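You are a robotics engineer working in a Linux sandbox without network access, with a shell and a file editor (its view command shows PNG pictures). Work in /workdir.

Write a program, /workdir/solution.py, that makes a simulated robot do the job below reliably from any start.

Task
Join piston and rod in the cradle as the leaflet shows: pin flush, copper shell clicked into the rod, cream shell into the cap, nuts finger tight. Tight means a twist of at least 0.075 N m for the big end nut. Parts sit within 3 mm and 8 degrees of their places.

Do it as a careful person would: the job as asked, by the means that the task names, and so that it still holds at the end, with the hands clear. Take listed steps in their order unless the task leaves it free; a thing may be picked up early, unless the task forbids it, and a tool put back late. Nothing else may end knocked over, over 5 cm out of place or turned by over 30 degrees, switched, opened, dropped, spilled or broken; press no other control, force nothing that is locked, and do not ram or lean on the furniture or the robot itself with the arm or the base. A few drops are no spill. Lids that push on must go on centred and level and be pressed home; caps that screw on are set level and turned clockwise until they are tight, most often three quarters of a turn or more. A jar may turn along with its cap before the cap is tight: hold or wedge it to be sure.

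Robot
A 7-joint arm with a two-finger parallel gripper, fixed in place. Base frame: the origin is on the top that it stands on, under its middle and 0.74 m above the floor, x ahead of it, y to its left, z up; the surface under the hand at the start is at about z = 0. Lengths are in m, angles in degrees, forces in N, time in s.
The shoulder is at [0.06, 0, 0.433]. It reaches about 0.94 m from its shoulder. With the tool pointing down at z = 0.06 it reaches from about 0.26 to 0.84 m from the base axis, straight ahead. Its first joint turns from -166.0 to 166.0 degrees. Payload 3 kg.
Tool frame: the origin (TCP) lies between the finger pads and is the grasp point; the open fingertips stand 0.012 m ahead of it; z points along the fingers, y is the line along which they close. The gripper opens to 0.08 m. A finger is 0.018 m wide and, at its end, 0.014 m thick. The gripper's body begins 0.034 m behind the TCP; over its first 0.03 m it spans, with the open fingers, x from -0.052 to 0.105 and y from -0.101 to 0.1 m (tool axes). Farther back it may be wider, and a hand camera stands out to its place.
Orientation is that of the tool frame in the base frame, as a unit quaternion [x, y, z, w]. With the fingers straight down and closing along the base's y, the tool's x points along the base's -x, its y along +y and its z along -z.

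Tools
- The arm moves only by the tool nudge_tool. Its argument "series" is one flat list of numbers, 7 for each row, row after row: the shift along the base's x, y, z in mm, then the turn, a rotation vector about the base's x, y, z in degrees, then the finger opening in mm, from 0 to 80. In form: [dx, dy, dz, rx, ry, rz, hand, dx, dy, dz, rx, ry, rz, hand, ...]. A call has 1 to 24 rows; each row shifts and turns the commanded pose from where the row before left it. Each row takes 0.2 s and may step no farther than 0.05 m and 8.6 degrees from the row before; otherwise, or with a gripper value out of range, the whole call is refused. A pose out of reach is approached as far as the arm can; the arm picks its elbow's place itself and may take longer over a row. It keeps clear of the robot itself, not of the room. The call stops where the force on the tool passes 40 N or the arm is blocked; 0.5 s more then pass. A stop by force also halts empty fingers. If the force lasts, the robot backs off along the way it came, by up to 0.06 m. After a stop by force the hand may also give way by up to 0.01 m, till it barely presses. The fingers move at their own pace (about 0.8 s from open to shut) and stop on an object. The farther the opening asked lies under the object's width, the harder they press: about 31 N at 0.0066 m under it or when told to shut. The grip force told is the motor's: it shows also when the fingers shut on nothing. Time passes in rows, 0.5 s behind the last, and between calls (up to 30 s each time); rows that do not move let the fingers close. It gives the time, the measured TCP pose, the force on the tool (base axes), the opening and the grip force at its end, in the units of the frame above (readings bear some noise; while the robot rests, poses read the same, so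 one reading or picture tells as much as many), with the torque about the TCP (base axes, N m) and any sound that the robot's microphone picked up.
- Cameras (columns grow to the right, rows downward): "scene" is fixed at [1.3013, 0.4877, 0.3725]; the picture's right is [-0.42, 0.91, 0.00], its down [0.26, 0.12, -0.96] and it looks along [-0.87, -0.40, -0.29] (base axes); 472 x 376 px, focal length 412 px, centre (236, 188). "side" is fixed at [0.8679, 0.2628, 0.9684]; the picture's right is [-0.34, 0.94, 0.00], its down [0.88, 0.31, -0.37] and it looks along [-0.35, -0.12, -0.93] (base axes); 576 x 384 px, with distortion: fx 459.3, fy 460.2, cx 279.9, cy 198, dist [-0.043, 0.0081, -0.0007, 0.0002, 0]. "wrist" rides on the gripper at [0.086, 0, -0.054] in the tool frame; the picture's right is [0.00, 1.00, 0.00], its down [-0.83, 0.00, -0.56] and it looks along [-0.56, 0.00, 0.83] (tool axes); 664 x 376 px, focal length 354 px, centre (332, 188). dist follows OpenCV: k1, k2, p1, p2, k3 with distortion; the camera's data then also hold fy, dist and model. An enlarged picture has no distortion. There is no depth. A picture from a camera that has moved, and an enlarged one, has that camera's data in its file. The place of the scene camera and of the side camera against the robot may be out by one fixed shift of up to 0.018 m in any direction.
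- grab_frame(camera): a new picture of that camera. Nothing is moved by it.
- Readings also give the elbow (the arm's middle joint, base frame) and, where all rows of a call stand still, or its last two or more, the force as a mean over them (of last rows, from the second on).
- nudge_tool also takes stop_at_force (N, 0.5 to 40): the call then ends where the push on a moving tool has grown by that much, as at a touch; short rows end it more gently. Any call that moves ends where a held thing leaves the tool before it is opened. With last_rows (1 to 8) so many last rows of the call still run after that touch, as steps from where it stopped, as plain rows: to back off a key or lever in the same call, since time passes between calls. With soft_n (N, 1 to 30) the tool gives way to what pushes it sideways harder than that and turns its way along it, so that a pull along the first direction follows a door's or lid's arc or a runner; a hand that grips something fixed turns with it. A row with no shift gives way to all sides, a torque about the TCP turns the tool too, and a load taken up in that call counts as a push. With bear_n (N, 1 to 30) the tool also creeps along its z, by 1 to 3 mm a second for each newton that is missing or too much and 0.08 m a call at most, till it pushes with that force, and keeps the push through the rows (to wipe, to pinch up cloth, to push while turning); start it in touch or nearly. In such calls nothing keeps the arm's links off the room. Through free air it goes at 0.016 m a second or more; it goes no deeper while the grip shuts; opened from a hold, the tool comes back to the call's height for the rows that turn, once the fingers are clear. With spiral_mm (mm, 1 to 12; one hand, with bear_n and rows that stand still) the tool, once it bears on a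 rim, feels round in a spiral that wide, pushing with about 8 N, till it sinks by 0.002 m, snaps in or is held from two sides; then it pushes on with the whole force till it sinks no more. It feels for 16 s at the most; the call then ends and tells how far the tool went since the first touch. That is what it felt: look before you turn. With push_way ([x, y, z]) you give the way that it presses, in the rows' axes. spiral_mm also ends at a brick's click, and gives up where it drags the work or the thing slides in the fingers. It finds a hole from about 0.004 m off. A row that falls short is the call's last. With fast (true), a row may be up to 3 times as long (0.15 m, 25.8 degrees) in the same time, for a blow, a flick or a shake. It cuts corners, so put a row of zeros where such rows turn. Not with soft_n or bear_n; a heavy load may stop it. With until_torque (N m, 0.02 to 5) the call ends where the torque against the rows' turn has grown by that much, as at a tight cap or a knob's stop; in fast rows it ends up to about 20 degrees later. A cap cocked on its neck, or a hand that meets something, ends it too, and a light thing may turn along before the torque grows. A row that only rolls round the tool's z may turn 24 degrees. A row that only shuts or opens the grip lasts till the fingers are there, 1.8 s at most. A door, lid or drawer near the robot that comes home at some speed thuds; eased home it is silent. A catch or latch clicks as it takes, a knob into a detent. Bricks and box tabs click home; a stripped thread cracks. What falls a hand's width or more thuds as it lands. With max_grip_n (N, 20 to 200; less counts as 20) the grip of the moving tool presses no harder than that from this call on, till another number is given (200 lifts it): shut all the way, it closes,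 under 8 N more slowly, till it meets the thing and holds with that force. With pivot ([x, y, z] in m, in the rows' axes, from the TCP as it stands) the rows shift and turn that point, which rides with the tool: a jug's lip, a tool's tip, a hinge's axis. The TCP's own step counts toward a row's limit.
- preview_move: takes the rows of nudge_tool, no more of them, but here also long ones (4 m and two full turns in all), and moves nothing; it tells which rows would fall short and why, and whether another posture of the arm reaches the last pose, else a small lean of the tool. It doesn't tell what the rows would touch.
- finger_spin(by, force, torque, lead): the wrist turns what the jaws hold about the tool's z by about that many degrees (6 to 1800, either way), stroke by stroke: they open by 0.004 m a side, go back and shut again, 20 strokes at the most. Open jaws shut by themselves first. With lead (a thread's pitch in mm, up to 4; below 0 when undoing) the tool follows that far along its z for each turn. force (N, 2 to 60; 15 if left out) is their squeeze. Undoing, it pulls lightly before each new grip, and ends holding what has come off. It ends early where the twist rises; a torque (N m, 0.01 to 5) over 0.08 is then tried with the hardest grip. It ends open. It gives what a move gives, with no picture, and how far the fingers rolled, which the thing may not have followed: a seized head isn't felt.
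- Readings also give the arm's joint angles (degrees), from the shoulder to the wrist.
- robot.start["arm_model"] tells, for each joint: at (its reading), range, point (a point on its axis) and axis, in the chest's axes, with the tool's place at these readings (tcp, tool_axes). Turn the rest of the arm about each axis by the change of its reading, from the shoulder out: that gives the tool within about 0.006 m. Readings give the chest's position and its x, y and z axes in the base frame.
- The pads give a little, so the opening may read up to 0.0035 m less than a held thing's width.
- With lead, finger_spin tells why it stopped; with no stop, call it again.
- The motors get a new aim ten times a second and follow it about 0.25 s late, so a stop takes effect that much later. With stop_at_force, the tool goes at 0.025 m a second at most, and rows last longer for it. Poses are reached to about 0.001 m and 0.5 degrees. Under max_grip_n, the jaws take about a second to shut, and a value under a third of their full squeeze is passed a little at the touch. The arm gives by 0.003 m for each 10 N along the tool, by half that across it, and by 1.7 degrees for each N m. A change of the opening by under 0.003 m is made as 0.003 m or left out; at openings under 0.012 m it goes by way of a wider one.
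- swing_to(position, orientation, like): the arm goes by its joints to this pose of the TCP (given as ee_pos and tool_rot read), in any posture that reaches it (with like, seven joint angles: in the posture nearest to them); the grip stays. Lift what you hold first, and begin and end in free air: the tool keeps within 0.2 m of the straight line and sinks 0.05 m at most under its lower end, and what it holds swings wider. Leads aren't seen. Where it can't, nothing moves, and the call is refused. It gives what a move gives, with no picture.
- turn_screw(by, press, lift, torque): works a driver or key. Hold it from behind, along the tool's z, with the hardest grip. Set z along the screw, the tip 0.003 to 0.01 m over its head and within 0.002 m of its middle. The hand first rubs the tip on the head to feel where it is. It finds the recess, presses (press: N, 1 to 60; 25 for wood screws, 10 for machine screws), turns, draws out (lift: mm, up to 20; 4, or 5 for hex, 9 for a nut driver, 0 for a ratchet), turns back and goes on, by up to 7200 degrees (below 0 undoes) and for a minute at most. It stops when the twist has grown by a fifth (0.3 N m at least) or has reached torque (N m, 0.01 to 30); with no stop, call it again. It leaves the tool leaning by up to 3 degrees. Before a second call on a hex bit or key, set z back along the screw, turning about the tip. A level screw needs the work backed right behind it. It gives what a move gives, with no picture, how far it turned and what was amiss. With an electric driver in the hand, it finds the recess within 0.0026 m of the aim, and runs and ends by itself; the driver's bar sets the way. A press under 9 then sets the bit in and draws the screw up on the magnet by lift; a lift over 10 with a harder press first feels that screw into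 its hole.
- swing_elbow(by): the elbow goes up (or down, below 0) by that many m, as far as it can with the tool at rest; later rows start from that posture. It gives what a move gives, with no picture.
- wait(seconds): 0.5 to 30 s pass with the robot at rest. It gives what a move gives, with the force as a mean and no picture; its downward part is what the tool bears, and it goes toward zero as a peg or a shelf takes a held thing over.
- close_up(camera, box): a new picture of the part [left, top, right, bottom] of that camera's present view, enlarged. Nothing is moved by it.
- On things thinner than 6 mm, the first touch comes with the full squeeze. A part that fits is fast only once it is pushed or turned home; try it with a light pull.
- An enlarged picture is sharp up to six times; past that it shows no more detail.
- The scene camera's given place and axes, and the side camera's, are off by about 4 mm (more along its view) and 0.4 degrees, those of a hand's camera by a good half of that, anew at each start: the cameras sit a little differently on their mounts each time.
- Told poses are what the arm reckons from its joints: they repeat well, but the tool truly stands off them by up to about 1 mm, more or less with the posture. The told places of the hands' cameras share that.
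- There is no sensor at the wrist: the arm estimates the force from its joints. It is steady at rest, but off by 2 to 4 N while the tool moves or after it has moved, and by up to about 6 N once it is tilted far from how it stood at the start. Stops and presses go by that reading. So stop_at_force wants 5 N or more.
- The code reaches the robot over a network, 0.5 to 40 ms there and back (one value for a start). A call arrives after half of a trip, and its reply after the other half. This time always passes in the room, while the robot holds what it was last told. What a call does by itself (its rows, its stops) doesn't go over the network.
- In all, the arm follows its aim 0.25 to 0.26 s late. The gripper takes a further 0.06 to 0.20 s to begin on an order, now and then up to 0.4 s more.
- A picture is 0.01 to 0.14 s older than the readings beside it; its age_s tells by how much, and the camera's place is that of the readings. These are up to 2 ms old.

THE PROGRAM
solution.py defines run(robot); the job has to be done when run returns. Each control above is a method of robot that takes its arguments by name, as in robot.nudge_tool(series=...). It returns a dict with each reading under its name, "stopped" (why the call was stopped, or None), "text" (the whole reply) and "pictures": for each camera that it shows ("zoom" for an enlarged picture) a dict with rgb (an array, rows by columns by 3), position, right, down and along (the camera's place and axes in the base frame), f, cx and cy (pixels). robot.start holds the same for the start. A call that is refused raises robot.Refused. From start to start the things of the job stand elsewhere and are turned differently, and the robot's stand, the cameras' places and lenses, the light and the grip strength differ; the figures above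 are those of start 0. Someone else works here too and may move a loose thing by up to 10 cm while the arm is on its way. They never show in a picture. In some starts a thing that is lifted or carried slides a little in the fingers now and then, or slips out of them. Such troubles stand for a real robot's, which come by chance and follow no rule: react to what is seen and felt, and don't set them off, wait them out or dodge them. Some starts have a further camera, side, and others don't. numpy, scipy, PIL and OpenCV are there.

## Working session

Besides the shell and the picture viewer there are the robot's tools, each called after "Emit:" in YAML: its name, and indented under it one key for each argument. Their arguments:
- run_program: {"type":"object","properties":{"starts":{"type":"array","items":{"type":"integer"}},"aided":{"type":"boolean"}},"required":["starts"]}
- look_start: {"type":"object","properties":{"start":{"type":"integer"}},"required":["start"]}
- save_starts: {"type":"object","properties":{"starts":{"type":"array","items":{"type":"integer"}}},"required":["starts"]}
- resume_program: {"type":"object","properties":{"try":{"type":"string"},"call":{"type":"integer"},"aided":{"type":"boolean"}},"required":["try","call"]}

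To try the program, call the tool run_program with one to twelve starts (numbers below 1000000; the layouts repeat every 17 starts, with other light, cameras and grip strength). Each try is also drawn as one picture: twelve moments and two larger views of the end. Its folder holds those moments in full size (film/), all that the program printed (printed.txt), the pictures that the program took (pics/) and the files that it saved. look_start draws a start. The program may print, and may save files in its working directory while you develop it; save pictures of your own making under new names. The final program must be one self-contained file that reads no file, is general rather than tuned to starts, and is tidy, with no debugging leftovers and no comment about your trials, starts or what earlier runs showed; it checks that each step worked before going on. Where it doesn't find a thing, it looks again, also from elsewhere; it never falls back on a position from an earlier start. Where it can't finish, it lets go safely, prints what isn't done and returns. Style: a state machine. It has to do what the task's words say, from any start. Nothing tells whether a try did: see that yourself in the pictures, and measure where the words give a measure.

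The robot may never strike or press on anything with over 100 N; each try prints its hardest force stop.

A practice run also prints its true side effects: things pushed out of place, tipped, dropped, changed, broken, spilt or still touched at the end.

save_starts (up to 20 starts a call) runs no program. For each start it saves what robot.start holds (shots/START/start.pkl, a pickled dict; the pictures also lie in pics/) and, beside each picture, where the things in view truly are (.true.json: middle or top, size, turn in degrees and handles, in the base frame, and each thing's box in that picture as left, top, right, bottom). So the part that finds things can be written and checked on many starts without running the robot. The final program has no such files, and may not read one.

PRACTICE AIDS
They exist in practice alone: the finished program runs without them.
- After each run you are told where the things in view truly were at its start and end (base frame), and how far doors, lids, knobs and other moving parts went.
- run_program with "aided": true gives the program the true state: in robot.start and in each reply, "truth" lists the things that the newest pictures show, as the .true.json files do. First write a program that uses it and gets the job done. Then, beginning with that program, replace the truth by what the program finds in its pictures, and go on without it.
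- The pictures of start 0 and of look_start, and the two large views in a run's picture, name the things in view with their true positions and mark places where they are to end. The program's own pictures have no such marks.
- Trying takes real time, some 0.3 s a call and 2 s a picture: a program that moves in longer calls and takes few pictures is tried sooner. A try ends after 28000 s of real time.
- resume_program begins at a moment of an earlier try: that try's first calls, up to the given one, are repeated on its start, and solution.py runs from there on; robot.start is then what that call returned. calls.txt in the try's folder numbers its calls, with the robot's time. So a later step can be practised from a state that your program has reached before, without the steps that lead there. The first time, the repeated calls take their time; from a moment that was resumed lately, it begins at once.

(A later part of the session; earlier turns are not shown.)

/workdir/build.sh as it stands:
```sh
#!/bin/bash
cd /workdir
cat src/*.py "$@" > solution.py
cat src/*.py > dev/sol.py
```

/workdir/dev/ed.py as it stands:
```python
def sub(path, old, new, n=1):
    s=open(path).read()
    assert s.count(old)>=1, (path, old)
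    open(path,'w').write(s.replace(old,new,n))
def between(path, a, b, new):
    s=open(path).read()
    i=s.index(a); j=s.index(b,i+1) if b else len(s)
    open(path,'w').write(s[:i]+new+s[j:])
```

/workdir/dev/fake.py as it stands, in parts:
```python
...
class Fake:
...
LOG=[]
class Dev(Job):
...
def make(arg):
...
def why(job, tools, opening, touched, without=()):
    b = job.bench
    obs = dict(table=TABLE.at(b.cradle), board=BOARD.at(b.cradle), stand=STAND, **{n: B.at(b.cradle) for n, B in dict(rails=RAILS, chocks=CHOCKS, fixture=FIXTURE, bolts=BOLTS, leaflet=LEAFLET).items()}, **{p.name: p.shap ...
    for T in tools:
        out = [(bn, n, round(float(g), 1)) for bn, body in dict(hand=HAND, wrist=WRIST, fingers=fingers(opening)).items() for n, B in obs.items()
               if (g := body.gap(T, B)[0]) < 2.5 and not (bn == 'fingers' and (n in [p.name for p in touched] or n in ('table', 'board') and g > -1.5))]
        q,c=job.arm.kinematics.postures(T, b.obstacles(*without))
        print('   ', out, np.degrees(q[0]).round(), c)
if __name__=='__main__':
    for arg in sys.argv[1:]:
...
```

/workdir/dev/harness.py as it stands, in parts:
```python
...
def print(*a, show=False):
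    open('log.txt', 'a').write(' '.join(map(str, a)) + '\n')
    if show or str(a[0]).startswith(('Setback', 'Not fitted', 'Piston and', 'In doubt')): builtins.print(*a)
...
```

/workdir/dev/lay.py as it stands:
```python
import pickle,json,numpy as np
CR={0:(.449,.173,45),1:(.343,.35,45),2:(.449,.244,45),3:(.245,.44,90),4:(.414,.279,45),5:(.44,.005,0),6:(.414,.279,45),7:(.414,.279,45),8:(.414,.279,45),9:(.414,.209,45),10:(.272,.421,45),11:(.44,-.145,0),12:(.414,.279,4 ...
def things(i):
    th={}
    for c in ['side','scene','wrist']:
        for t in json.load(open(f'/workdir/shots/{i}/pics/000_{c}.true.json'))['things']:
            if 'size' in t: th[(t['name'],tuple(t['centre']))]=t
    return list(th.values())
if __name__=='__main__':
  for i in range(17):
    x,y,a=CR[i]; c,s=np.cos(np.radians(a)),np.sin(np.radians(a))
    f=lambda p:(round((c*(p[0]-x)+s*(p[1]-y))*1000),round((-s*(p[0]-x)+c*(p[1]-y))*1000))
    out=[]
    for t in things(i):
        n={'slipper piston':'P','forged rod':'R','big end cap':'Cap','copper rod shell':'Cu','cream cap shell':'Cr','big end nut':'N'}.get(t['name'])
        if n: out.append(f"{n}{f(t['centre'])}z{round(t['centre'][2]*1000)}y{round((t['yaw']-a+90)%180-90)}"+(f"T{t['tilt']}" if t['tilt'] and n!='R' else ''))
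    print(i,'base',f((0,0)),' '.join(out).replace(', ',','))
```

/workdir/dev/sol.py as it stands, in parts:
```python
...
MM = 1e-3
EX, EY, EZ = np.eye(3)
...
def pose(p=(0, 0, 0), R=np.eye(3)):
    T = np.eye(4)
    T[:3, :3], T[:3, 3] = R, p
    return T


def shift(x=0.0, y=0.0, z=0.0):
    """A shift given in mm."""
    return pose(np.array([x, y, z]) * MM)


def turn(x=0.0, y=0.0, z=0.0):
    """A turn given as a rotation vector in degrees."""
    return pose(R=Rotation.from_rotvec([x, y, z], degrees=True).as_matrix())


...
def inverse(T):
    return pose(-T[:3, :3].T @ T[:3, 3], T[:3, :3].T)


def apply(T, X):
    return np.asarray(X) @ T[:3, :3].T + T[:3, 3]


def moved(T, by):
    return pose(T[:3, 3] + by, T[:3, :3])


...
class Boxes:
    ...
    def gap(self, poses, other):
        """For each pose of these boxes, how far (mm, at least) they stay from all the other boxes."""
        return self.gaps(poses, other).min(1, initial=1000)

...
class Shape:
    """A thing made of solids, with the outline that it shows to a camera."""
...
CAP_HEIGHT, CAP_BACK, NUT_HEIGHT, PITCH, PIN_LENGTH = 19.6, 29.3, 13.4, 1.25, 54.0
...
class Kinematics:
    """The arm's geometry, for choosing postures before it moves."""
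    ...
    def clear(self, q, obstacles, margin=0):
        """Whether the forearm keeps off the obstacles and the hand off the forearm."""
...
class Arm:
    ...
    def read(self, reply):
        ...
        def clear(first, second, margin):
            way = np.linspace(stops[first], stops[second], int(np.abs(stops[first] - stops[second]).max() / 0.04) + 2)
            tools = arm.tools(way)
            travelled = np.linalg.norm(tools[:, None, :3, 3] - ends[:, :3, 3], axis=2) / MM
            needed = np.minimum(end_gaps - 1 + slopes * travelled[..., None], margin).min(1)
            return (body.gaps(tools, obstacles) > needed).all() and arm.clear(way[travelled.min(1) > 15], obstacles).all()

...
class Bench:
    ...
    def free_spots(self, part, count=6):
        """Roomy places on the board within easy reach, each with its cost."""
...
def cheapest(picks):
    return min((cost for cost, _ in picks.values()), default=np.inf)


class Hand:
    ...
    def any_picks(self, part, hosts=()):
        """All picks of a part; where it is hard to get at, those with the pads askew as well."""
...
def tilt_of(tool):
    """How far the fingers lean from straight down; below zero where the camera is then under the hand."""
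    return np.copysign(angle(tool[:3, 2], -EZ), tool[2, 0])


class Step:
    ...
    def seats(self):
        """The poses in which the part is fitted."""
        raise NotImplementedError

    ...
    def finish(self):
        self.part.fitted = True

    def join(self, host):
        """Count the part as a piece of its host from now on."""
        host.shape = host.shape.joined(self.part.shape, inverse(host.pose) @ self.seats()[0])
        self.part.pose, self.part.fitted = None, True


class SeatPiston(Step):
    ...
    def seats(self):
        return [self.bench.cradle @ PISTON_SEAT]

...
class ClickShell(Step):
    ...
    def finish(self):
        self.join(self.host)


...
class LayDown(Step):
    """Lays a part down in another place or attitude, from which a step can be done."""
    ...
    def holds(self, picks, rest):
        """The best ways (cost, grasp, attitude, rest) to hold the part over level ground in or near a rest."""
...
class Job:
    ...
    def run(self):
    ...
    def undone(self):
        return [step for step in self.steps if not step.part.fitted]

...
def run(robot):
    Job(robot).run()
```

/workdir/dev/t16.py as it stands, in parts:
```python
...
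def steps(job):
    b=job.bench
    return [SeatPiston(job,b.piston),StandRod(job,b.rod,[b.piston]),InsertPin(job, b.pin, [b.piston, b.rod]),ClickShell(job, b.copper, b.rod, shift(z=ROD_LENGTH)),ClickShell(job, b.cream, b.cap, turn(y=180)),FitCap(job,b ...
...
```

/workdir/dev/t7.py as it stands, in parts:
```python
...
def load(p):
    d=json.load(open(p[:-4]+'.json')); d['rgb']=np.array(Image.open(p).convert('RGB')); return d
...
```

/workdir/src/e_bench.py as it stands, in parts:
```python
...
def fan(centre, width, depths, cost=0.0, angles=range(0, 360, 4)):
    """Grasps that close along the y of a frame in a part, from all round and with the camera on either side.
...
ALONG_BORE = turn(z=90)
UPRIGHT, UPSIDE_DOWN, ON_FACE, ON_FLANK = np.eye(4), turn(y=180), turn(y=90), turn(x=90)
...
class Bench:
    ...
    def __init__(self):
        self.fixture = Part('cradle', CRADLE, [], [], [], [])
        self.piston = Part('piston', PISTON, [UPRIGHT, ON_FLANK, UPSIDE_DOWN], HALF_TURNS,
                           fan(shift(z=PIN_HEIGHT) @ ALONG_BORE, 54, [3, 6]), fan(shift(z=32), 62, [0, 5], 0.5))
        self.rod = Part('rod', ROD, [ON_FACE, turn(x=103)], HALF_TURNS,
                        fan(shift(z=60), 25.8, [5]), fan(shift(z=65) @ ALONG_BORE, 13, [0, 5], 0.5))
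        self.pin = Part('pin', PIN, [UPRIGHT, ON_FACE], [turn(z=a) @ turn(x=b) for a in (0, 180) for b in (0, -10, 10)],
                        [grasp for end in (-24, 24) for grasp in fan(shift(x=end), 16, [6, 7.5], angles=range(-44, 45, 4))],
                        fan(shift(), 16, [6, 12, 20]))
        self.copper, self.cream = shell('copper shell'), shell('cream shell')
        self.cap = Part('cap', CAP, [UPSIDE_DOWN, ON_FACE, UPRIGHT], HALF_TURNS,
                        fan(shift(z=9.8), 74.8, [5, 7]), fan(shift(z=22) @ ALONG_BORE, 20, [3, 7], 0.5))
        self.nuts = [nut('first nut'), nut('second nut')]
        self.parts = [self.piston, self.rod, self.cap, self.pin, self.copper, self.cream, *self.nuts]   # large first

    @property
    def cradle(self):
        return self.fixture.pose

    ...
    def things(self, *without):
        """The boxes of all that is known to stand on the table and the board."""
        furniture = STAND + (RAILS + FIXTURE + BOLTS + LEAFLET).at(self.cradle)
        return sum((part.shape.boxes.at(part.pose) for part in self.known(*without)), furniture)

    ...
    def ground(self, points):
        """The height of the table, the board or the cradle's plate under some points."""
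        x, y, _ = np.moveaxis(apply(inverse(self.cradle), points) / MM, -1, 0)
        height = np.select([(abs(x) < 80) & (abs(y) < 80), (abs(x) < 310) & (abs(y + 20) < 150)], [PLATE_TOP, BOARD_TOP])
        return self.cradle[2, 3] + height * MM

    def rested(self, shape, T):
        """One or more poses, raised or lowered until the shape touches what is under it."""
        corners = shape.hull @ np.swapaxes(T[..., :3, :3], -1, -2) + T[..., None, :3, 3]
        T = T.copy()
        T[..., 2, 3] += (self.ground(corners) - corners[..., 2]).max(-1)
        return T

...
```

View /workdir/runs/026_start7/film.png

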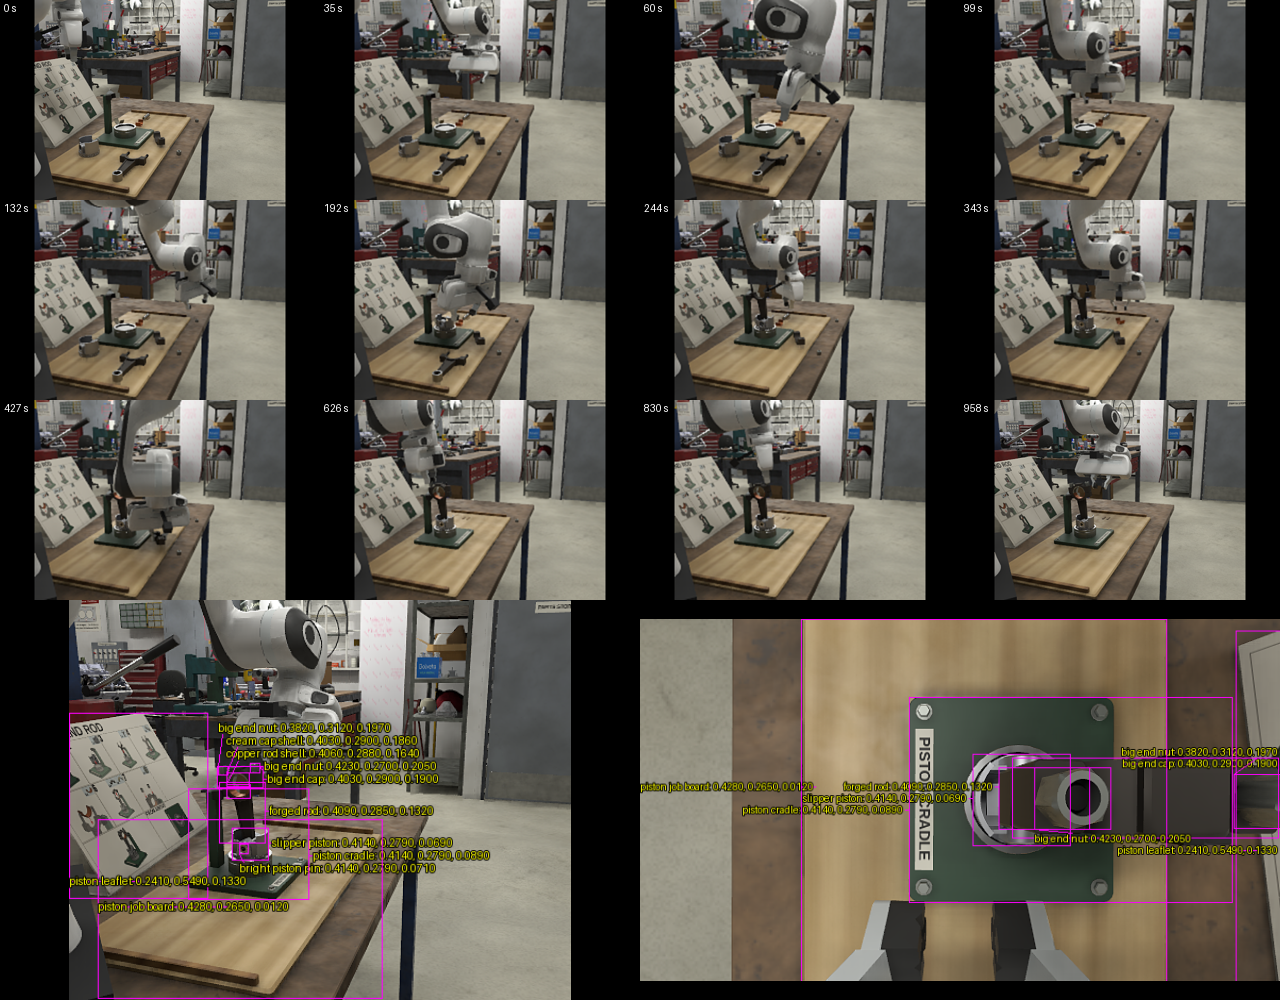

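```bash
cd /workdir; for s in 7 11 8; do echo == $s; grep -E "^(spin|nut at|enter .*nut|inspect|In doubt)|finger_spin" runs/026_start$s/log.txt | cut -c1-210 | tail -32; done
```

```text
== 7
inspect cream shell [ 0.01  0.03 -0.04] [ 0.09 -0.03 -1.11]
inspect cap [0.38 0.34 0.05] [-0.23  0.7   0.37]
enter first nut (0, 0) 1.23
 #398 finger_spin  {'by': 1080.0, 'lead': 1.25, 'torque': 0.15} [379.2 313.7 217.3] F [-2.1, -1.4, 0.4] T [0.07, -0.08, 0.22] o20.3/0.1   ['fingers rolled: 1050.0', 'strokes: 7']
spin 1080 [-0.64  1.13 19.37] -0.3279431714162244 105.7
nut at [-0.37  0.27  3.97] 120.20776742702262 0.8758169934640523
 #405 finger_spin  {'by': 1080.0, 'lead': 1.25, 'torque': 0.15} [379.9 312.4 213.5] F [-1.6, 0.1, 1.7] T [0.0, 0.03, 0.11] o21.3/0.0   ['fingers rolled: 1080.0', 'strokes: 7']
spin 1080.0 [-1.08  0.2  15.42] -0.6595751037512655 105.5
nut at [0.08 0.01 0.22] 119.9019377842828 0.8679867986798679
 #409 finger_spin  {'by': 29.90193778428278, 'lead': 1.25, 'torque': 0.15} [380.6 313.  212. ] F [-2.0, 1.6, 2.5] T [-0.19, -0.21, 0.19] o21.5/0.0   ['fingers rolled: 30.0', 'strokes: 1']
spin 29.90193778428278 [-0.16  0.32 13.92] 150.20005042377403 -41.5
nut at [-0.55 -0.32  0.36] 90.66530561160224 0.8250825082508251
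 #412 finger_spin  {'by': 60.665305611602236, 'lead': 1.25, 'torque': 0.15} [380.5 313.2 212. ] F [-1.1, -1.2, 2.3] T [0.07, 0.06, 0.07] o21.5/0.0   ['fingers rolled: 60.0', 'strokes: 1']
spin 60.665305611602236 [-0.08  0.53 13.95] 150.52491543102275 -41.2
nut at [-0.38 -0.33 -0.13] 91.31814706188474 0.847682119205298
 #415 finger_spin  {'by': 61.318147061884744, 'lead': 1.25, 'torque': 0.15} [380.6 312.9 211.9] F [-0.2, 0.2, 1.5] T [-0.03, 0.02, 0.25] o20.5/0.1  the twist at the wrist rose to the torque asked for ['fingers 
spin 61.318147061884744 [-0.23  0.26 13.82] -168.12827872806008 -82.1
enter second nut (0, 0) 1.67
 #439 finger_spin  {'by': 1080.0, 'lead': 1.25, 'torque': 0.15} [422.4 272.5 221.9] F [-2.4, -1.2, 1.9] T [0.02, -0.21, 0.15] o20.5/0.1   ['fingers rolled: 1080.0', 'strokes: 7']
spin 1080 [ 0.32  0.33 16.44] 29.149935466176125 69.0
nut at [0.16 0.58 3.72] 89.87900832474133 0.857566765578635
 #445 finger_spin  {'by': 1080.0, 'lead': 1.25, 'torque': 0.15} [421.2 271.8 221.4] F [-2.5, -1.7, 3.8] T [0.21, -0.32, 0.22] o21.3/0.1   ['fingers rolled: 1080.0', 'strokes: 7']
spin 1080.0 [-1.02  0.76 15.99] 29.355523804906028 69.5
nut at [-0.41 -0.26  0.09] 89.66118435182047 0.834983498349835
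 #449 finger_spin  {'by': 59.66118435182047, 'lead': 1.25, 'torque': 0.15} [422.3 271.6 219. ] F [0.5, -0.4, 1.2] T [0.18, 0.18, 0.22] o21.5/0.1   ['fingers rolled: 60.0', 'strokes: 1']
spin 59.66118435182047 [-0.39  0.14 13.49] 150.04507432002148 -49.3
nut at [-0.46 -0.16  0.36] 90.00505085556193 0.8609271523178808
 #452 finger_spin  {'by': 60.00505085556193, 'lead': 1.25, 'torque': 0.15} [422.1 271.5 219.4] F [0.1, 0.1, 2.2] T [-0.09, 0.02, 0.14] o20.5/0.0  the twist at the wrist rose to the torque asked for ['fingers ro
spin 60.00505085556193 [-0.6   0.16 13.9 ] -167.77691886907266 -91.4
inspect piston [-0.08 -0.43  0.27] [-0.03 -0.26  0.02]
inspect rod [-0.23 -0.16 -0.45] [-0.45  0.18 -0.26]
inspect pin [-0.22 -0.02 -0.04] [-0.  0. -0.]
== 11
inspect cream shell [0.   0.08 0.03] [-0.2   0.07 -0.37]
inspect cap [0.37 0.4  0.3 ] [-0.41  0.22  0.25]
enter first nut (0, 0) 1.1
 #443 finger_spin  {'by': 1080.0, 'lead': 1.25, 'torque': 0.15} [440.1 -97.  214.4] F [2.0, 1.0, -0.1] T [-0.04, 0.35, 0.07] o20.4/0.1   ['fingers rolled: 1080.0', 'strokes: 7']
spin 1080 [-0.54  0.23 16.88] 29.092445639736276 65.2
nut at [-0.04  0.29  3.58] -30.789844829171425 0.8643067846607669
 #449 finger_spin  {'by': 1080.0, 'lead': 1.25, 'torque': 0.15} [440.8 -97.8 213.3] F [1.3, 0.9, -0.6] T [-0.02, 0.11, 0.07] o21.3/0.1   ['fingers rolled: 1080.0', 'strokes: 7']
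spin 1080.0 [ 0.17 -0.42 15.69] 28.539223777194216 65.0
nut at [ 0.24 -0.26  0.19] 88.69014950511168 0.8745874587458746
 #453 finger_spin  {'by': 58.69014950511168, 'lead': 1.25, 'torque': 0.15} [440.5 -97.3 211.4] F [1.5, -0.1, -0.4] T [-0.07, 0.26, 0.09] o21.3/0.1   ['fingers rolled: 59.0', 'strokes: 1']
spin 58.69014950511168 [-0.12  0.31 13.87] 150.02051225747556 -56.1
nut at [-0.11 -0.08 -0.44] 90.34610179415529 0.8637992831541219
 #456 finger_spin  {'by': 60.34610179415529, 'lead': 1.25, 'torque': 0.15} [440.1 -97.4 211.8] F [1.4, 0.2, -0.7] T [0.13, 0.09, 0.04] o20.4/0.0  the twist at the wrist rose to the torque asked for ['fingers ro
spin 60.34610179415529 [-0.52  0.15 14.25] -169.5965380590796 -95.7
enter second nut (0, 0) 1.7
 #503 finger_spin  {'by': 1080.0, 'lead': 1.25, 'torque': 0.15} [ 440.1 -156.1  221.6] F [1.8, 0.5, 0.0] T [0.02, 0.24, 0.07] o20.4/0.0   ['fingers rolled: 1060.0', 'strokes: 7']
spin 1080 [-0.13 -0.31 16.64] -10.647501279352296 97.1
nut at [-0.4  -0.08  3.84] 109.84182343270398 0.8944281524926686
 #510 finger_spin  {'by': 1080.0, 'lead': 1.25, 'torque': 0.15} [ 439.7 -156.1  220.8] F [1.6, -0.4, 0.8] T [0.01, 0.11, 0.11] o21.0/0.0  the twist at the wrist rose to the torque asked for ['fingers rolled: 94
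spin 1080.0 [-0.52 -0.21 15.84] 89.13924198007264 -5.0
nut at [ 0.06 -0.1   0.33] 88.84400880175612 0.8448844884488449
 #513 finger_spin  {'by': 58.84400880175612, 'lead': 1.25, 'torque': 0.15} [ 440.  -155.7  218.6] F [1.4, -0.8, 0.3] T [0.11, 0.19, 0.1] o21.3/0.1   ['fingers rolled: 59.0', 'strokes: 1']
spin 58.84400880175612 [-0.21  0.46 13.71] 150.2798734660755 -66.1
nut at [-0.13  0.03  0.  ] 89.53382197647814 0.8737541528239202
 #516 finger_spin  {'by': 59.53382197647814, 'lead': 1.25, 'torque': 0.15} [ 439.8 -156.   218.9] F [0.9, -0.9, 0.8] T [0.06, 0.18, 0.03] o21.3/0.1   ['fingers rolled: 60.0', 'strokes: 1']
spin 59.53382197647814 [-0.41  0.13 13.97] 150.02265834649188 -65.3
nut at [-0.21  0.06 -0.23] 89.95113094159471 0.8482758620689655
 #519 finger_spin  {'by': 59.95113094159471, 'lead': 1.25, 'torque': 0.15} [ 439.5 -156.5  218.7] F [1.8, 0.2, 0.1] T [-0.02, 0.16, -0.09] o20.4/0.0  the twist at the wrist rose to the torque asked for ['finger
spin 59.95113094159471 [-0.71 -0.35 13.71] -165.42454428370888 -109.60000000000001
inspect piston [ 0.02 -0.41  0.28] [-0.16 -0.04 -1.1 ]
inspect rod [-0.41 -0.41 -0.3 ] [-0.71  0.17 -0.99]
inspect pin [-0.18  0.   -0.04] [-0.  0.  0.]
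== 8
inspect cream shell [-0.03  0.15 -0.12] [-0.35 -0.22 -1.07]
inspect cap [-0.33  0.69 -0.1 ] [-0.12  0.5   0.69]
enter first nut (0, 0) 1.49
 #525 finger_spin  {'by': 1080.0, 'lead': 1.25, 'torque': 0.15} [379.3 313.3 214.4] F [-1.2, -0.2, 1.6] T [0.08, -0.21, 0.02] o20.4/0.1   ['fingers rolled: 1050.0', 'strokes: 7']
spin 1080 [-0.38  0.18 17.06] -0.2731791355556259 106.0
nut at [ 0.07 -0.35  3.69] 120.03859061914747 0.8701298701298701
 #532 finger_spin  {'by': 1080.0, 'lead': 1.25, 'torque': 0.15} [379.6 312.  215. ] F [-0.7, -1.7, 1.6] T [0.16, -0.12, 0.18] o21.4/0.1   ['fingers rolled: 1080.0', 'strokes: 7']
spin 1080.0 [-1.08 -1.02 17.52] -0.39664437110893314 105.9
nut at [-0.13 -0.68  0.36] 120.50364721046228 0.8327868852459016
 #536 finger_spin  {'by': 30.503647210462276, 'lead': 1.25, 'torque': 0.15} [379.8 312.9 210.8] F [0.0, -0.6, 2.2] T [0.05, -0.16, 0.06] o21.4/0.1   ['fingers rolled: 30.0', 'strokes: 1']
spin 30.503647210462276 [-0.3  -0.   13.41] 150.15289246929242 -40.3
nut at [ 0.02 -0.05 -0.19] 90.92669915763787 0.8533333333333334
 #539 finger_spin  {'by': 60.92669915763787, 'lead': 1.25, 'torque': 0.15} [380.  313.2 211.5] F [0.1, 0.9, 1.7] T [-0.07, -0.05, -0.04] o21.4/0.0   ['fingers rolled: 60.0', 'strokes: 1']
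spin 60.92669915763787 [ 0.05 -0.02 14.11] 150.6478522791302 -40.8
nut at [-0.01 -0.06 -0.43] 91.08694258008411 0.8731884057971014
 #542 finger_spin  {'by': 61.08694258008411, 'lead': 1.25, 'torque': 0.15} [379.9 312.8 211.4] F [-0.8, -1.8, 0.5] T [0.2, -0.13, 0.02] o21.6/0.0  the twist at the wrist rose to the torque asked for ['fingers r
spin 61.08694258008411 [-0.3  -0.22 13.99] -168.64982504264208 -81.40000000000002
enter second nut (0, 0) 1.4
 #570 finger_spin  {'by': 1080.0, 'lead': 1.25, 'torque': 0.15} [420.8 271.  221.9] F [-0.6, 0.3, 1.7] T [-0.02, -0.19, 0.06] o21.4/0.1   ['fingers rolled: 1080.0', 'strokes: 7']
spin 1080 [-0.69 -0.55 17.09] 29.576977108628327 68.7
nut at [-0.58 -0.04  3.75] 90.09472691241643 0.8541666666666666
 #576 finger_spin  {'by': 1080.0, 'lead': 1.25, 'torque': 0.15} [420.7 271.2 220.7] F [0.8, -1.2, 0.7] T [0.2, -0.12, 0.02] o21.4/0.1   ['fingers rolled: 1080.0', 'strokes: 7']
spin 1080.0 [-0.62 -0.19 15.93] 29.593973254344935 69.6
nut at [-0.61 -0.08  0.78] 89.96380028822658 0.7278688524590164
 #580 finger_spin  {'by': 311.0639725946782, 'lead': 1.25, 'torque': 0.15} [420.5 271.3 220.5] F [-0.3, 0.2, 0.9] T [0.05, -0.07, 0.08] o20.4/0.0  the twist at the wrist rose to the torque asked for ['fingers r
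spin 311.0639725946782 [-0.69  0.04 15.76] 129.63465977391877 -29.4
nut at [-0.43 -0.23 -0.02] 74.22324966638777 0.8408408408408409
 #583 finger_spin  {'by': 44.22324966638777, 'lead': 1.25, 'torque': 0.15} [421.4 270.5 218.6] F [-1.4, -1.9, 1.1] T [0.28, -0.2, -0.01] o20.6/0.2  the twist at the wrist rose to the torque asked for ['fingers 
spin 44.22324966638777 [-0.62 -0.91 13.72] -170.35227184632834 -87.7
inspect piston [-0.4  -0.64 -0.15] [-0.25  0.04 -0.74]
inspect rod [-0.23  0.04 -0.25] [-0.49  0.2  -1.21]
inspect pin [-0.29 -0.   -0.02] [ 0. -0.  0.]
```

```bash
cd /workdir && grep -vE "^ #|^press|redness" runs/026_start2/log.txt | cut -c1-220 | tail -42 | head -24; cat >> dev/fake.py <<'EOF'
def from_state(path, layout=0):
    st=pickle.load(open('/workdir/runs/'+path,'rb')); robot=Fake(layout); robot.start=st['start']; robot.kin=Kinematics(robot.start); robot.kin.limits=np.radians(robot.start['arm_model']['range'])
    job=Dev(robot); job.event=None; job.bench.fixture.pose=st['cradle']; job.oriented=True; job.orient=job.choose
    for part,(T,f),s in zip(job.bench.parts,st['parts'],st['solids']):
        part.pose,part.fitted=T,f
        if s: part.shape=Shape(s)
    return job
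EOF
python3 - <<'EOF'
s=open('/workdir/dev/fake.py').read()
i=s.index("if __name__"); j=s.index("def from_state")
open('/workdir/dev/fake.py','w').write(s[:i]+s[j:]+s[i:j])
EOF
ls runs/026_start2/*.pkl
```

```text
plan ClickShell copper shell cost 2.1 w19.6 skew 0.0 tilt -0 > 7 [ 40.  47.   1. 108.  -2.  25.  11.] [ 30.   9.   5. 146. -19.  24. -84.]
  track copper shell [371] 0.97/214 moved [ 0.05 -0.47 -0.02] [0.08 0.03 0.09] sway [-0. -0.  0.]
  track copper shell [379] 0.96/92 moved [-0.17  0.42 -0.36] [0.37 0.02 0.14] sway [-0.14 -0.1   0.02]
  track copper shell [381] 0.88/72 moved [-0.39 -0.05  0.56] [-0.86 -0.04  0.16] sway [ 0.26  0.33 -0.04]
enter copper shell (0, 0) 0.39
  track copper shell [391, 396] 0.89/366 moved [-0.33 -0.21 -0.21] [-0.24  0.35 -0.95] sway [0.42 0.74 0.18]
inspect copper shell [-0.27 -0.17 -0.21] [-0.24  0.35 -0.95]
== saved 396 t 490.2 real 478 cpu 97
  measure cap [400, 404] 0.78/218 [   8.28 -127.9    27.15] up [-0. -0. -1.] moved [-0.29 -0.17  0.16]
  measure cream shell [406, 409] 0.91/523 [  98.2  -150.39   22.72] up [-0. -0.  1.] moved [-0.37  0.02 -0.06]
plan ClickShell cream shell cost 0.8 w19.6 skew 0.0 tilt 0 > -0 [  30.   47.   -9.  110.   15.   24. -117.] [  -6.   39.   19.  128.  -40.   19. -132.]
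  track cream shell [413] 0.99/222 moved [ 0.17  0.22 -0.13] [-0.15 -0.07 -0.03] sway [ 0. -0.  0.]
  track cream shell [420] 0.87/83 moved [-0.07 -0.31  0.04] [-0.21 -0.06  0.05] sway [-0.02  0.07 -0.  ]
  track cream shell [422] 0.91/88 moved [ 0.11 -0.21  0.24] [ 0.33 -0.05  0.16] sway [ 0.2   0.02 -0.16]
enter cream shell (0, 0) 0.16
  track cream shell [439, 443] 0.97/379 moved [-0.04 -0.    0.14] [ 0.04  0.01 -0.13] sway [-0.23  0.33 -0.01]
inspect cream shell [-0.03 -0.01  0.14] [ 0.04  0.01 -0.13]
== saved 443 t 553.7 real 533 cpu 104
  measure cap [445, 449] 0.84/264 [   8.1 -128.1   27.5] up [-0.  0. -1.] moved [ 0.02 -0.27  0.35]
plan LayDown cap cost 6.0 w74.8 skew 0.0 tilt -36 > 44 [  13.   39.   -4.  125.   80.   38. -153.] [ -9.  35.  -0. 136.  45.  50.   9.]
  track cap [453] 0.81/136 moved [-0.04  0.11 -0.26] [ 0.19 -0.02  0.08] sway [ 0. -0. -0.]
Setback: the cap has slipped out of the fingers.
== saved 459 t 582.3 real 563 cpu 110
  measure cap [496, 500] 0.77/232 [-123.78  -82.82   22.28] up [-1. -0.  0.] moved [0.02 0.23 1.26]
runs/026_start2/state_18.pkl
runs/026_start2/state_186.pkl
runs/026_start2/state_200.pkl
runs/026_start2/state_267.pkl
runs/026_start2/state_309.pkl
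runs/026_start2/state_324.pkl
runs/026_start2/state_396.pkl
runs/026_start2/state_443.pkl
runs/026_start2/state_459.pkl
runs/026_start2/state_506.pkl
runs/026_start2/state_512.pkl
runs/026_start2/state_518.pkl
runs/026_start2/state_524.pkl
runs/026_start2/state_530.pkl
```

```bash
cd /workdir && cat > dev/t21.py <<'EOF'
from fake import *
job=from_state('026_start2/state_506.pkl',2); b=job.bench; cap=b.cap
print(inverse(b.cradle)@cap.pose)
p=job.hand.any_picks(cap); print(len(p), cheapest(p))
gs=[g for g in cap.grasps if (cap.pose@g.tool)[2,2]<-0.99]
for g in gs: why(job,[cap.pose@g.tool],g.opening,[cap])
EOF
cd dev; python3 t21.py
```

```text
[[-0.    1.    0.03 -0.12]
 [ 0.    0.03 -1.   -0.07]
 [-1.   -0.   -0.    0.02]
 [ 0.    0.    0.    1.  ]]
0 inf
    [('fingers', 'fixture', -7.6), ('fingers', 'bolts', -6.7)] [ 26.  41.  -4. 151.  12. -14.  54.] [1.46]
    [('fingers', 'fixture', -7.6), ('fingers', 'bolts', -6.7)] [ -19.   43.   22.  139. -104.   19.  -37.] [0.46]
    [('fingers', 'fixture', -7.8), ('fingers', 'bolts', -6.7)] [ 26.  40.  -4. 151.  13. -14.  54.] [1.46]
    [('fingers', 'fixture', -7.8), ('fingers', 'bolts', -6.7)] [ -19.   43.   22.  139. -103.   19.  -38.] [0.46]
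    [('fingers', 'fixture', -7.4), ('fingers', 'bolts', -6.7)] [ 19.  39.   0. 150.  11. -11.  51.] [1.34]
    [('fingers', 'fixture', -7.4), ('fingers', 'bolts', -6.7)] [ 18.  42. -13. 138. -86.  -7. -42.] [1.22]
    [('fingers', 'fixture', -7.4), ('fingers', 'bolts', -6.7)] [ 19.  39.   0. 150.  11. -11.  51.] [1.34]
    [('fingers', 'fixture', -7.4), ('fingers', 'bolts', -6.7)] [  20.   39.   -2.  151.    4.  -11. -122.] [1.33]
    [('fingers', 'fixture', -7.6), ('fingers', 'bolts', -6.7)] [ 12.  39.   5. 149.  14.  -7.  46.] [1.1]
    [('fingers', 'fixture', -7.6), ('fingers', 'bolts', -6.7)] [  0.  41.   1. 141. -74.  -0. -62.] [0.78]
    [('fingers', 'fixture', -7.3), ('fingers', 'bolts', -6.7)] [ 12.  39.   5. 149.  14.  -7.  46.] [1.09]
    [('fingers', 'fixture', -7.3), ('fingers', 'bolts', -6.7)] [ -1.  40.   2. 141. -74.   0. -62.] [0.75]
    [('fingers', 'fixture', -8.1), ('fingers', 'bolts', -6.7)] [  7.  39.  10. 148.  24.  -3.  34.] [0.85]
    [('fingers', 'fixture', -8.1), ('fingers', 'bolts', -6.7)] [ -6.  41.   7. 143. -56.   1. -82.] [0.7]
    [('fingers', 'fixture', -7.5), ('fingers', 'bolts', -6.7)] [  7.  38.  10. 148.  25.  -3.  34.] [0.84]
    [('fingers', 'fixture', -7.5), ('fingers', 'bolts', -6.7)] [ -6.  40.   8. 144. -55.   1. -82.] [0.69]
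```

```bash
cd /workdir && for f in runs/02[3-6]_*/log.txt; do grep -B4 "slipped out" $f | grep -E "^ #|slipped|track" | cut -c1-200 | sed "s|^|$(dirname $f | cut -d/ -f2) |"; done; grep -h -o "heard: [a-z ]*" runs/*/log.txt | sort | uniq -c
```

```text
025_start11   track copper shell [244] 0.99/221 moved [ 0.27  0.2  -0.16] [ 0.14 -0.04  0.02] sway [-0.  0.  0.]
025_start11  #250 swing_to   [ 602.5 -178.5  287.9] F [1.4, -0.3, -0.6] T [-0.01, 0.2, 0.0] o0.0/27.9 [-22, 15, 4, 122, -2, 43, 0] the held thing left the tool; the commanded pose is now the measured one ['heard:
025_start11 Setback: the copper shell has slipped out of the fingers.
025_start2  #625 nudge_tool [  1.6   -1.61 -18.36   0.     0.     0.  ] g0 {'stop_at_force': 6} [415.  278.  220.4] F [-0.7, 1.8, -0.3] T [-0.1, -0.04, -0.01] o12.0/37.9  stopped in row 4: FORCE's line, as far a
025_start2  #628 swing_to   [532.4 393.9 249.8] F [-0.9, 0.8, -0.5] T [-0.06, -0.19, -0.04] o0.0/29.8 [38, 25, 2, 113, -1, 42, -140] the held thing left the tool; the commanded pose is now the measured one ['hea
025_start2 Setback: the first nut has slipped out of the fingers.
026_start11   track copper shell [214] 0.97/216 moved [ 0.15  0.28 -0.15] [ 0.11 -0.06  0.01] sway [-0.  0.  0.]
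026_start11  #219 swing_to   [ 612.9 -182.6  142.3] F [2.1, -1.1, 1.9] T [0.14, 0.24, 0.08] o0.0/27.9 [-19, 33, 0, 121, -12, 22, -12] the held thing left the tool; the commanded pose is now the measured one ['sto
026_start11 Setback: the copper shell has slipped out of the fingers.
026_start2   track rod [195] 0.70/119 moved [-0.03 -0.18 -0.51] [ 0.06  0.05 -0.05] sway [ 0.  0. -0.]
026_start2  #200 swing_to   [433.    7.3 122.4] F [-0.6, 1.9, 0.0] T [-0.11, -0.1, -0.01] o0.0/29.1 [-28, 21, 22, 151, -72, 20, -162] the held thing left the tool; the commanded pose is now the measured one ['he
026_start2 Setback: the rod has slipped out of the fingers.
026_start2   track copper shell [319] 0.98/218 moved [-0.09 -0.31 -0.18] [-0.09  0.02 -0.08] sway [-0. -0.  0.]
026_start2  #324 swing_to   [525.2 402.5 118.2] F [-0.4, 2.5, 0.1] T [-0.14, -0.05, -0.06] o0.0/29.7 [39, 40, 2, 110, -2, 29, 11] the held thing left the tool; the commanded pose is now the measured one ['stoppe
026_start2 Setback: the copper shell has slipped out of the fingers.
026_start2   track cap [453] 0.81/136 moved [-0.04  0.11 -0.26] [ 0.19 -0.02  0.08] sway [ 0. -0. -0.]
026_start2  #459 swing_to   [494.3  68.1  88.1] F [-1.3, 1.0, 0.2] T [-0.09, -0.13, -0.24] o17.8/0.1 [3, 33, -2, 132, 59, 42, -73] the held thing left the tool; the commanded pose is now the measured one ['stopp
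026_start2 Setback: the cap has slipped out of the fingers.
     28 heard: snap
      3 heard: thud
```

```bash
cd /workdir && python3 - <<'EOF'
import sys; sys.path.insert(0,'dev')
from ed import *
sub('src/e_bench.py', """                        fan(shift(z=9.8), 74.8, [5, 7]), fan(shift(z=22) @ ALONG_BORE, 20, [3, 7], 0.5))
""", """                        fan(shift(z=9.8), 74.8, [5, 7]),
                        fan(shift(z=22) @ ALONG_BORE, 20, [3, 7], 0.5)
                        + [grasp for y in (-29, 29) for closing, width in [(ALONG_BORE, 20), (ON_FLANK, CAP_HEIGHT)]
                           for grasp in fan(shift(y=y, z=9.8) @ closing, width, [4, 8], 1, range(0, 360, 8))])
""")
sub('src/e_bench.py', """fan(shift(z=60), 25.8, [5]), fan(shift(z=65) @ ALONG_BORE, 13, [0, 5], 0.5))
""", """fan(shift(z=60), 25.8, [5]),
                        fan(shift(z=65) @ ALONG_BORE, 13, [0, 5], 0.5) + fan(shift(z=96), 73, [5], 1)
                        + fan(shift(z=40), 22.5, [5], 1.5))
""")
EOF
./build.sh
cat > dev/drops.py <<'EOF'
"""usage: drops.py part_step n seed0 : drop the part of that step near its way, plan until the step is done"""
from fake import *
def advance(job,k):
    for st in job.steps[:k]:
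        if isinstance(st,ClickShell) and not st.host.fitted and not st.seats(): st.host.pose=job.bench.rested(st.host.shape,pose(st.host.middle)@UPSIDE_DOWN@pose(-st.host.shape.middle))
        st.part.pose=st.seats()[0]; st.finish()
def drop(job,part,rng):
    b=job.bench; old=part.middle
    for _ in range(2000):
        mid=old+rng.uniform(0,0.8)*(b.cradle[:3,3]-old)+[*rng.normal(0,0.05,2),0]
        R=(turn(z=rng.uniform(0,360))@part.rests[rng.integers(len(part.rests))])[:3,:3]
        T=b.rested(part.shape,pose(mid,R)@pose(-part.shape.middle))
        g=b.ground(apply(T,part.shape.hull)); c=apply(inverse(b.cradle),mid)/MM
        if np.ptp(g)<1e-6 and part.shape.boxes.gap(moved(T,EZ*0.002),b.things(part))[0]>0.5 and -225<c[1]<145:
            part.pose=T; return f"drop {part.name} {c[:2].round()} up{T[2,:3].round(1)}"
def case(k,seed):
    rng=np.random.default_rng([k,seed]); i=int(rng.integers(17)); job=make(str(i)); advance(job,k)
    if k>1: job.precautions=[]
    return job,f'{k}:{seed} L{i} '+drop(job,job.steps[k].part,rng)
if __name__=='__main__':
  for k in map(int,sys.argv[1].split(',')):
    bad=0
    for seed in range(int(sys.argv[3]),int(sys.argv[3])+int(sys.argv[2])):
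        LOG.clear(); job,text=case(k,seed); job.steps=job.steps[:k+1]; job.review=job.leave=lambda:None
        if k==1: job.precautions=[]
        job.PATIENCE=5
        try: job.run()
        except Exception: LOG.append(traceback.format_exc())
        ok=not job.undone(); bad+=not ok
        if not ok or '!!' in ''.join(LOG): print(text,'OK' if ok else 'FAIL',' | '.join(dict.fromkeys(LOG)).replace('\n',''),flush=True)
    print('step',k,'failed',bad,'of',sys.argv[2],flush=True)
EOF
cd dev; export OMP_NUM_THREADS=1; (timeout 570 python3 drops.py 0,3,6 14 0 > /tmp/d1.txt & timeout 570 python3 drops.py 1,2,5 14 0 >/tmp/d2.txt; wait); cat /tmp/d1.txt /tmp/d2.txt | cut -c1-260
```

```text
0:7 L13 drop piston [-178.  -31.] up[-0.  0. -1.] FAIL Lay:pis c6.2 8s | Lay:pis c7.9 |   !! Setback: the arm cannot get to a place to look from.
0:9 L4 drop piston [-170.   -7.] up[-0.  0. -1.] OK Lay:pis c9.5 |   !! Setback: there is no clear way for the arm. | Lay:pis c10.2 | Sea:pis c3.9
step 0 failed 1 of 14
3:9 L6 drop copper shell [113. -37.] up[-0.  0. -1.] FAIL   !! Setback: the copper shell cannot be got at.
3:10 L1 drop copper shell [ 101. -138.] up[-0.  0. -1.] FAIL Lay:cop c9.8 | Lay:cop c6.8
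step 3 failed 2 of 14
6:2 L8 drop first nut [ 41. -31.] up[0. 1. 0.] FAIL   !! Setback: the first nut cannot be got at.
6:10 L0 drop first nut [40. 91.] up[0. 1. 0.] FAIL   !! Setback: the first nut cannot be got at.
step 6 failed 2 of 14
1:1 L8 drop rod [-214.  -56.] up[ 0.   1.  -0.2] FAIL Lay:rod c6.8 | Lay:rod c6.4
1:4 L10 drop rod [-148.  -61.] up[ 0.   1.  -0.2] FAIL Lay:rod c8.3 skew | Lay:rod c6.9
1:6 L12 drop rod [-199.  -66.] up[ 0.   1.  -0.2] FAIL Lay:rod c7.0 | Lay:rod c6.8
1:7 L13 drop rod [-257.  -44.] up[ 0.   1.  -0.2] FAIL Lay:rod c5.8 | Lay:rod c5.2
1:8 L0 drop rod [-88. -88.] up[ 0.   1.  -0.2] FAIL Lay:rod c6.9 | Lay:rod c6.2
1:10 L3 drop rod [-232.  -34.] up[ 0.   1.  -0.2] FAIL Lay:rod c5.7 | Lay:rod c5.2
step 1 failed 6 of 14
step 2 failed 0 of 14
step 5 failed 0 of 14
```

```bash
cd /workdir && cat > dev/t22.py <<'EOF'
from drops import *
for k,seed in [(3,9),(3,10)]:
    job,text=case(k,seed); b=job.bench; st=job.steps[k]; part=st.part; print(text)
    p=job.hand.any_picks(part); print(len(p), cheapest(p), sorted({(g.width,round(tilt_of(part.pose@g.tool))) for g in p}))
    lay=LayDown(st,part)
    for rest in part.rests:
        print([(round(w[0],1),w[1].width,w[4]) for w in lay.holds(p,rest)])
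    print(b.free_spots(part))
EOF
cd dev; python3 t22.py | cut -c1-900
```

```text
3:9 L6 drop copper shell [113. -37.] up[-0.  0. -1.]
0 inf []
[]
[]
[]
[(np.float64(3.540137115444753), array([0.38, 0.06, 0.01])), (np.float64(3.6417363051888123), array([0.61, 0.31, 0.01])), (np.float64(3.7625513817006118), array([0.53, 0.22, 0.01])), (np.float64(3.857326635697827), array([0.48, 0.16, 0.01])), (np.float64(4.410166758394678), array([0.36, 0.13, 0.01])), (np.float64(4.616452700559794), array([0.52, 0.48, 0.01]))]
3:10 L1 drop copper shell [ 101. -138.] up[-0.  0. -1.]
1 3.797986935628068 [(19.6, 60)]
[]
[]
[(np.float64(7.1), 19.6, -15), (np.float64(7.4), 19.6, -10), (np.float64(7.9), 19.6, -20)]
[(np.float64(3.584339047369876), array([0.46, 0.29, 0.01])), (np.float64(3.916045345675385), array([0.41, 0.23, 0.01])), (np.float64(3.943405389052863), array([0.56, 0.41, 0.01])), (np.float64(4.183958107151117), array([0.31, 0.13, 0.01])), (np.float64(4.475080633726566), array([0.25, 0.19, 0.01])), (np.float64(4.566546392938476), array([0.19, 0.3 , 0.01]))]
```

```bash
cd /workdir && cat > dev/t22.py <<'EOF'
from drops import *
for k,seed in [(3,9),(3,10)]:
    job,text=case(k,seed); b=job.bench; st=job.steps[k]; part=st.part; print(text, (inverse(b.cradle)@part.pose)[:2,0])
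    gs=[g for g in part.grasps+part.other_grasps if (part.pose@g.tool)[2,2]<-0.99]
    print(len(gs))
    for g in gs[:8]: print(g.width, (part.pose@g.tool)[2,3].round(3),end=''); why(job,[part.pose@g.tool],g.opening,[part])
EOF
cd dev; python3 t22.py | cut -c1-200; sed -n 1,246p ../src/a_geometry.py | grep -nE "^def |^class |    def |\"\"\"" | cut -c1-150
```

```text
3:9 L6 drop copper shell [113. -37.] up[-0.  0. -1.] [-0.35 -0.94]
30
43 0.014    [('hand', 'fixture', -8.4), ('hand', 'piston', -15.5), ('hand', 'rod', 2.2), ('hand', 'pin', -11.4), ('wrist', 'rod', -4.9), ('fingers', 'board', -7.8), ('fingers', 'fixture', -8.0)] [  43
43 0.014    [('hand', 'fixture', -8.4), ('hand', 'piston', -15.5), ('hand', 'rod', 2.2), ('hand', 'pin', -11.4), ('fingers', 'board', -7.8), ('fingers', 'fixture', -8.0)] [ -18.   74.   49.  107.  -79
43 0.018    [('hand', 'fixture', -4.4), ('hand', 'piston', -12.8), ('hand', 'rod', 2.4), ('hand', 'pin', -11.4), ('wrist', 'rod', -6.8), ('fingers', 'board', -6.6), ('fingers', 'fixture', -8.1)] [  42
43 0.018    [('hand', 'fixture', -4.4), ('hand', 'piston', -12.8), ('hand', 'rod', 2.4), ('hand', 'pin', -11.4), ('fingers', 'board', -6.6), ('fingers', 'fixture', -8.1)] [ -19.   73.   49.  108.  -79
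43 0.021    [('hand', 'fixture', -1.4), ('hand', 'piston', -12.8), ('hand', 'rod', 2.4), ('hand', 'pin', -11.4), ('wrist', 'rod', -6.8), ('fingers', 'board', -3.6), ('fingers', 'fixture', -8.2)] [  42
43 0.021    [('hand', 'fixture', -1.4), ('hand', 'piston', -12.8), ('hand', 'rod', 2.4), ('hand', 'pin', -11.4), ('fingers', 'board', -3.6), ('fingers', 'fixture', -8.2)] [ -19.   73.   50.  108.  -79
43 0.026    [('hand', 'piston', -13.3), ('hand', 'rod', 2.4), ('hand', 'pin', -11.4), ('wrist', 'rod', -6.8), ('fingers', 'fixture', -8.2)] [  42.   49.   -4.  113.   31.   18. -105.] [inf]
43 0.026    [('hand', 'piston', -13.3), ('hand', 'rod', 2.4), ('hand', 'pin', -11.4), ('fingers', 'fixture', -8.2)] [ -19.   73.   50.  109.  -79.   43. -206.] [inf]
3:10 L1 drop copper shell [ 101. -138.] up[-0.  0. -1.] [0.94 0.34]
30
43 0.014    [('fingers', 'board', -7.8), ('fingers', 'second nut', -7.3)] [   8.   56.   25.  109.  -49.   33. -175.] [0.42]
43 0.014    [('fingers', 'board', -7.8), ('fingers', 'second nut', -7.3)] [ 46.  51.  -8. 112.  11.  23. -34.] [inf]
43 0.018    [('fingers', 'board', -6.5), ('fingers', 'second nut', -8.0)] [   8.   55.   25.  109.  -49.   33. -176.] [0.42]
43 0.018    [('fingers', 'board', -6.5), ('fingers', 'second nut', -8.0)] [ 46.  50.  -8. 113.  10.  23. -34.] [inf]
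43 0.021    [('fingers', 'board', -3.5), ('fingers', 'second nut', -8.2)] [   8.   55.   25.  110.  -49.   33. -176.] [0.42]
43 0.021    [('fingers', 'board', -3.5), ('fingers', 'second nut', -8.2)] [ 46.  50.  -8. 113.  10.  23. -34.] [inf]
43 0.026    [('fingers', 'second nut', -8.2)] [   8.   54.   25.  110.  -48.   33. -176.] [0.43]
43 0.026    [('fingers', 'second nut', -8.2)] [ 50.  50. -12. 113.  17.  24. -39.] [0.2]
1:"""Join a piston and its connecting rod in the cradle, as the leaflet shows.
6:"""
24:def pose(p=(0, 0, 0), R=np.eye(3)):
30:def shift(x=0.0, y=0.0, z=0.0):
31:    """A shift given in mm."""
35:def turn(x=0.0, y=0.0, z=0.0):
36:    """A turn given as a rotation vector in degrees."""
40:def twist(v):
41:    """The pose of a small shift (m) and turn (rad)."""
45:def inverse(T):
49:def apply(T, X):
53:def moved(T, by):
57:def unit(v):
61:def angle(a, b):
65:def apart(A, B):
66:    """How far two poses differ, in mm and in degrees."""
71:def aligning(a, b):
72:    """The smallest turn that takes the direction a to b."""
76:class Boxes:
77:    """Oriented boxes that stand in for things in collision tests."""
79:    def __init__(self, spans=()):
85:    def of(cls, frames, half):
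90:    def at(self, T):
93:    def grown(self, by):
96:    def __add__(self, other):
99:    def gap(self, poses, other):
100:        """For each pose of these boxes, how far (mm, at least) they stay from all the other boxes."""
103:    def gaps(self, poses, other):
104:        """For each pose of these boxes, how far they stay from each of the other boxes."""
121:    def block(self, eye, points):
122:        """Which of the points a box hides from the eye."""
131:def loft(rings, hollow=False):
132:    """A solid through rings of points; a hollow one leads from the last ring back to the first."""
142:def prism(outline, z0, z1):
146:def block(x0, x1, y0, y1, z0, z1):
150:def lathe(profile, hollow=False, n=32):
155:def tube(r0, r1, z0, z1, n=32):
159:def arc(r0, r1, z0, z1, start, end, n=17):
165:def rounded_square(half, radius):
171:def put(T, solid):
175:def twice(*solids):
176:    """The solids and their copies, turned half round about z."""
180:class Shape:
181:    """A thing made of solids, with the outline that it shows to a camera."""
183:    def __init__(self, solids):
209:    def joined(self, other, T):
212:    def hides(self, eye, points):
213:        """Which of the points lie behind or inside this shape, seen from the eye."""
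224:    def lines(self, eye, creases=True):
225:        """The ends of the rims and creases that face the eye, and their lengths as it sees them."""
231:    def outline(self, eye, count, creases=True):
232:        """Evenly spaced points, about count in all, on the lines that the eye sees, and the lines' directions there."""
241:    def sketch(self, eye):
242:        """A coarse outline, shared by nearby places of the eye."""
```

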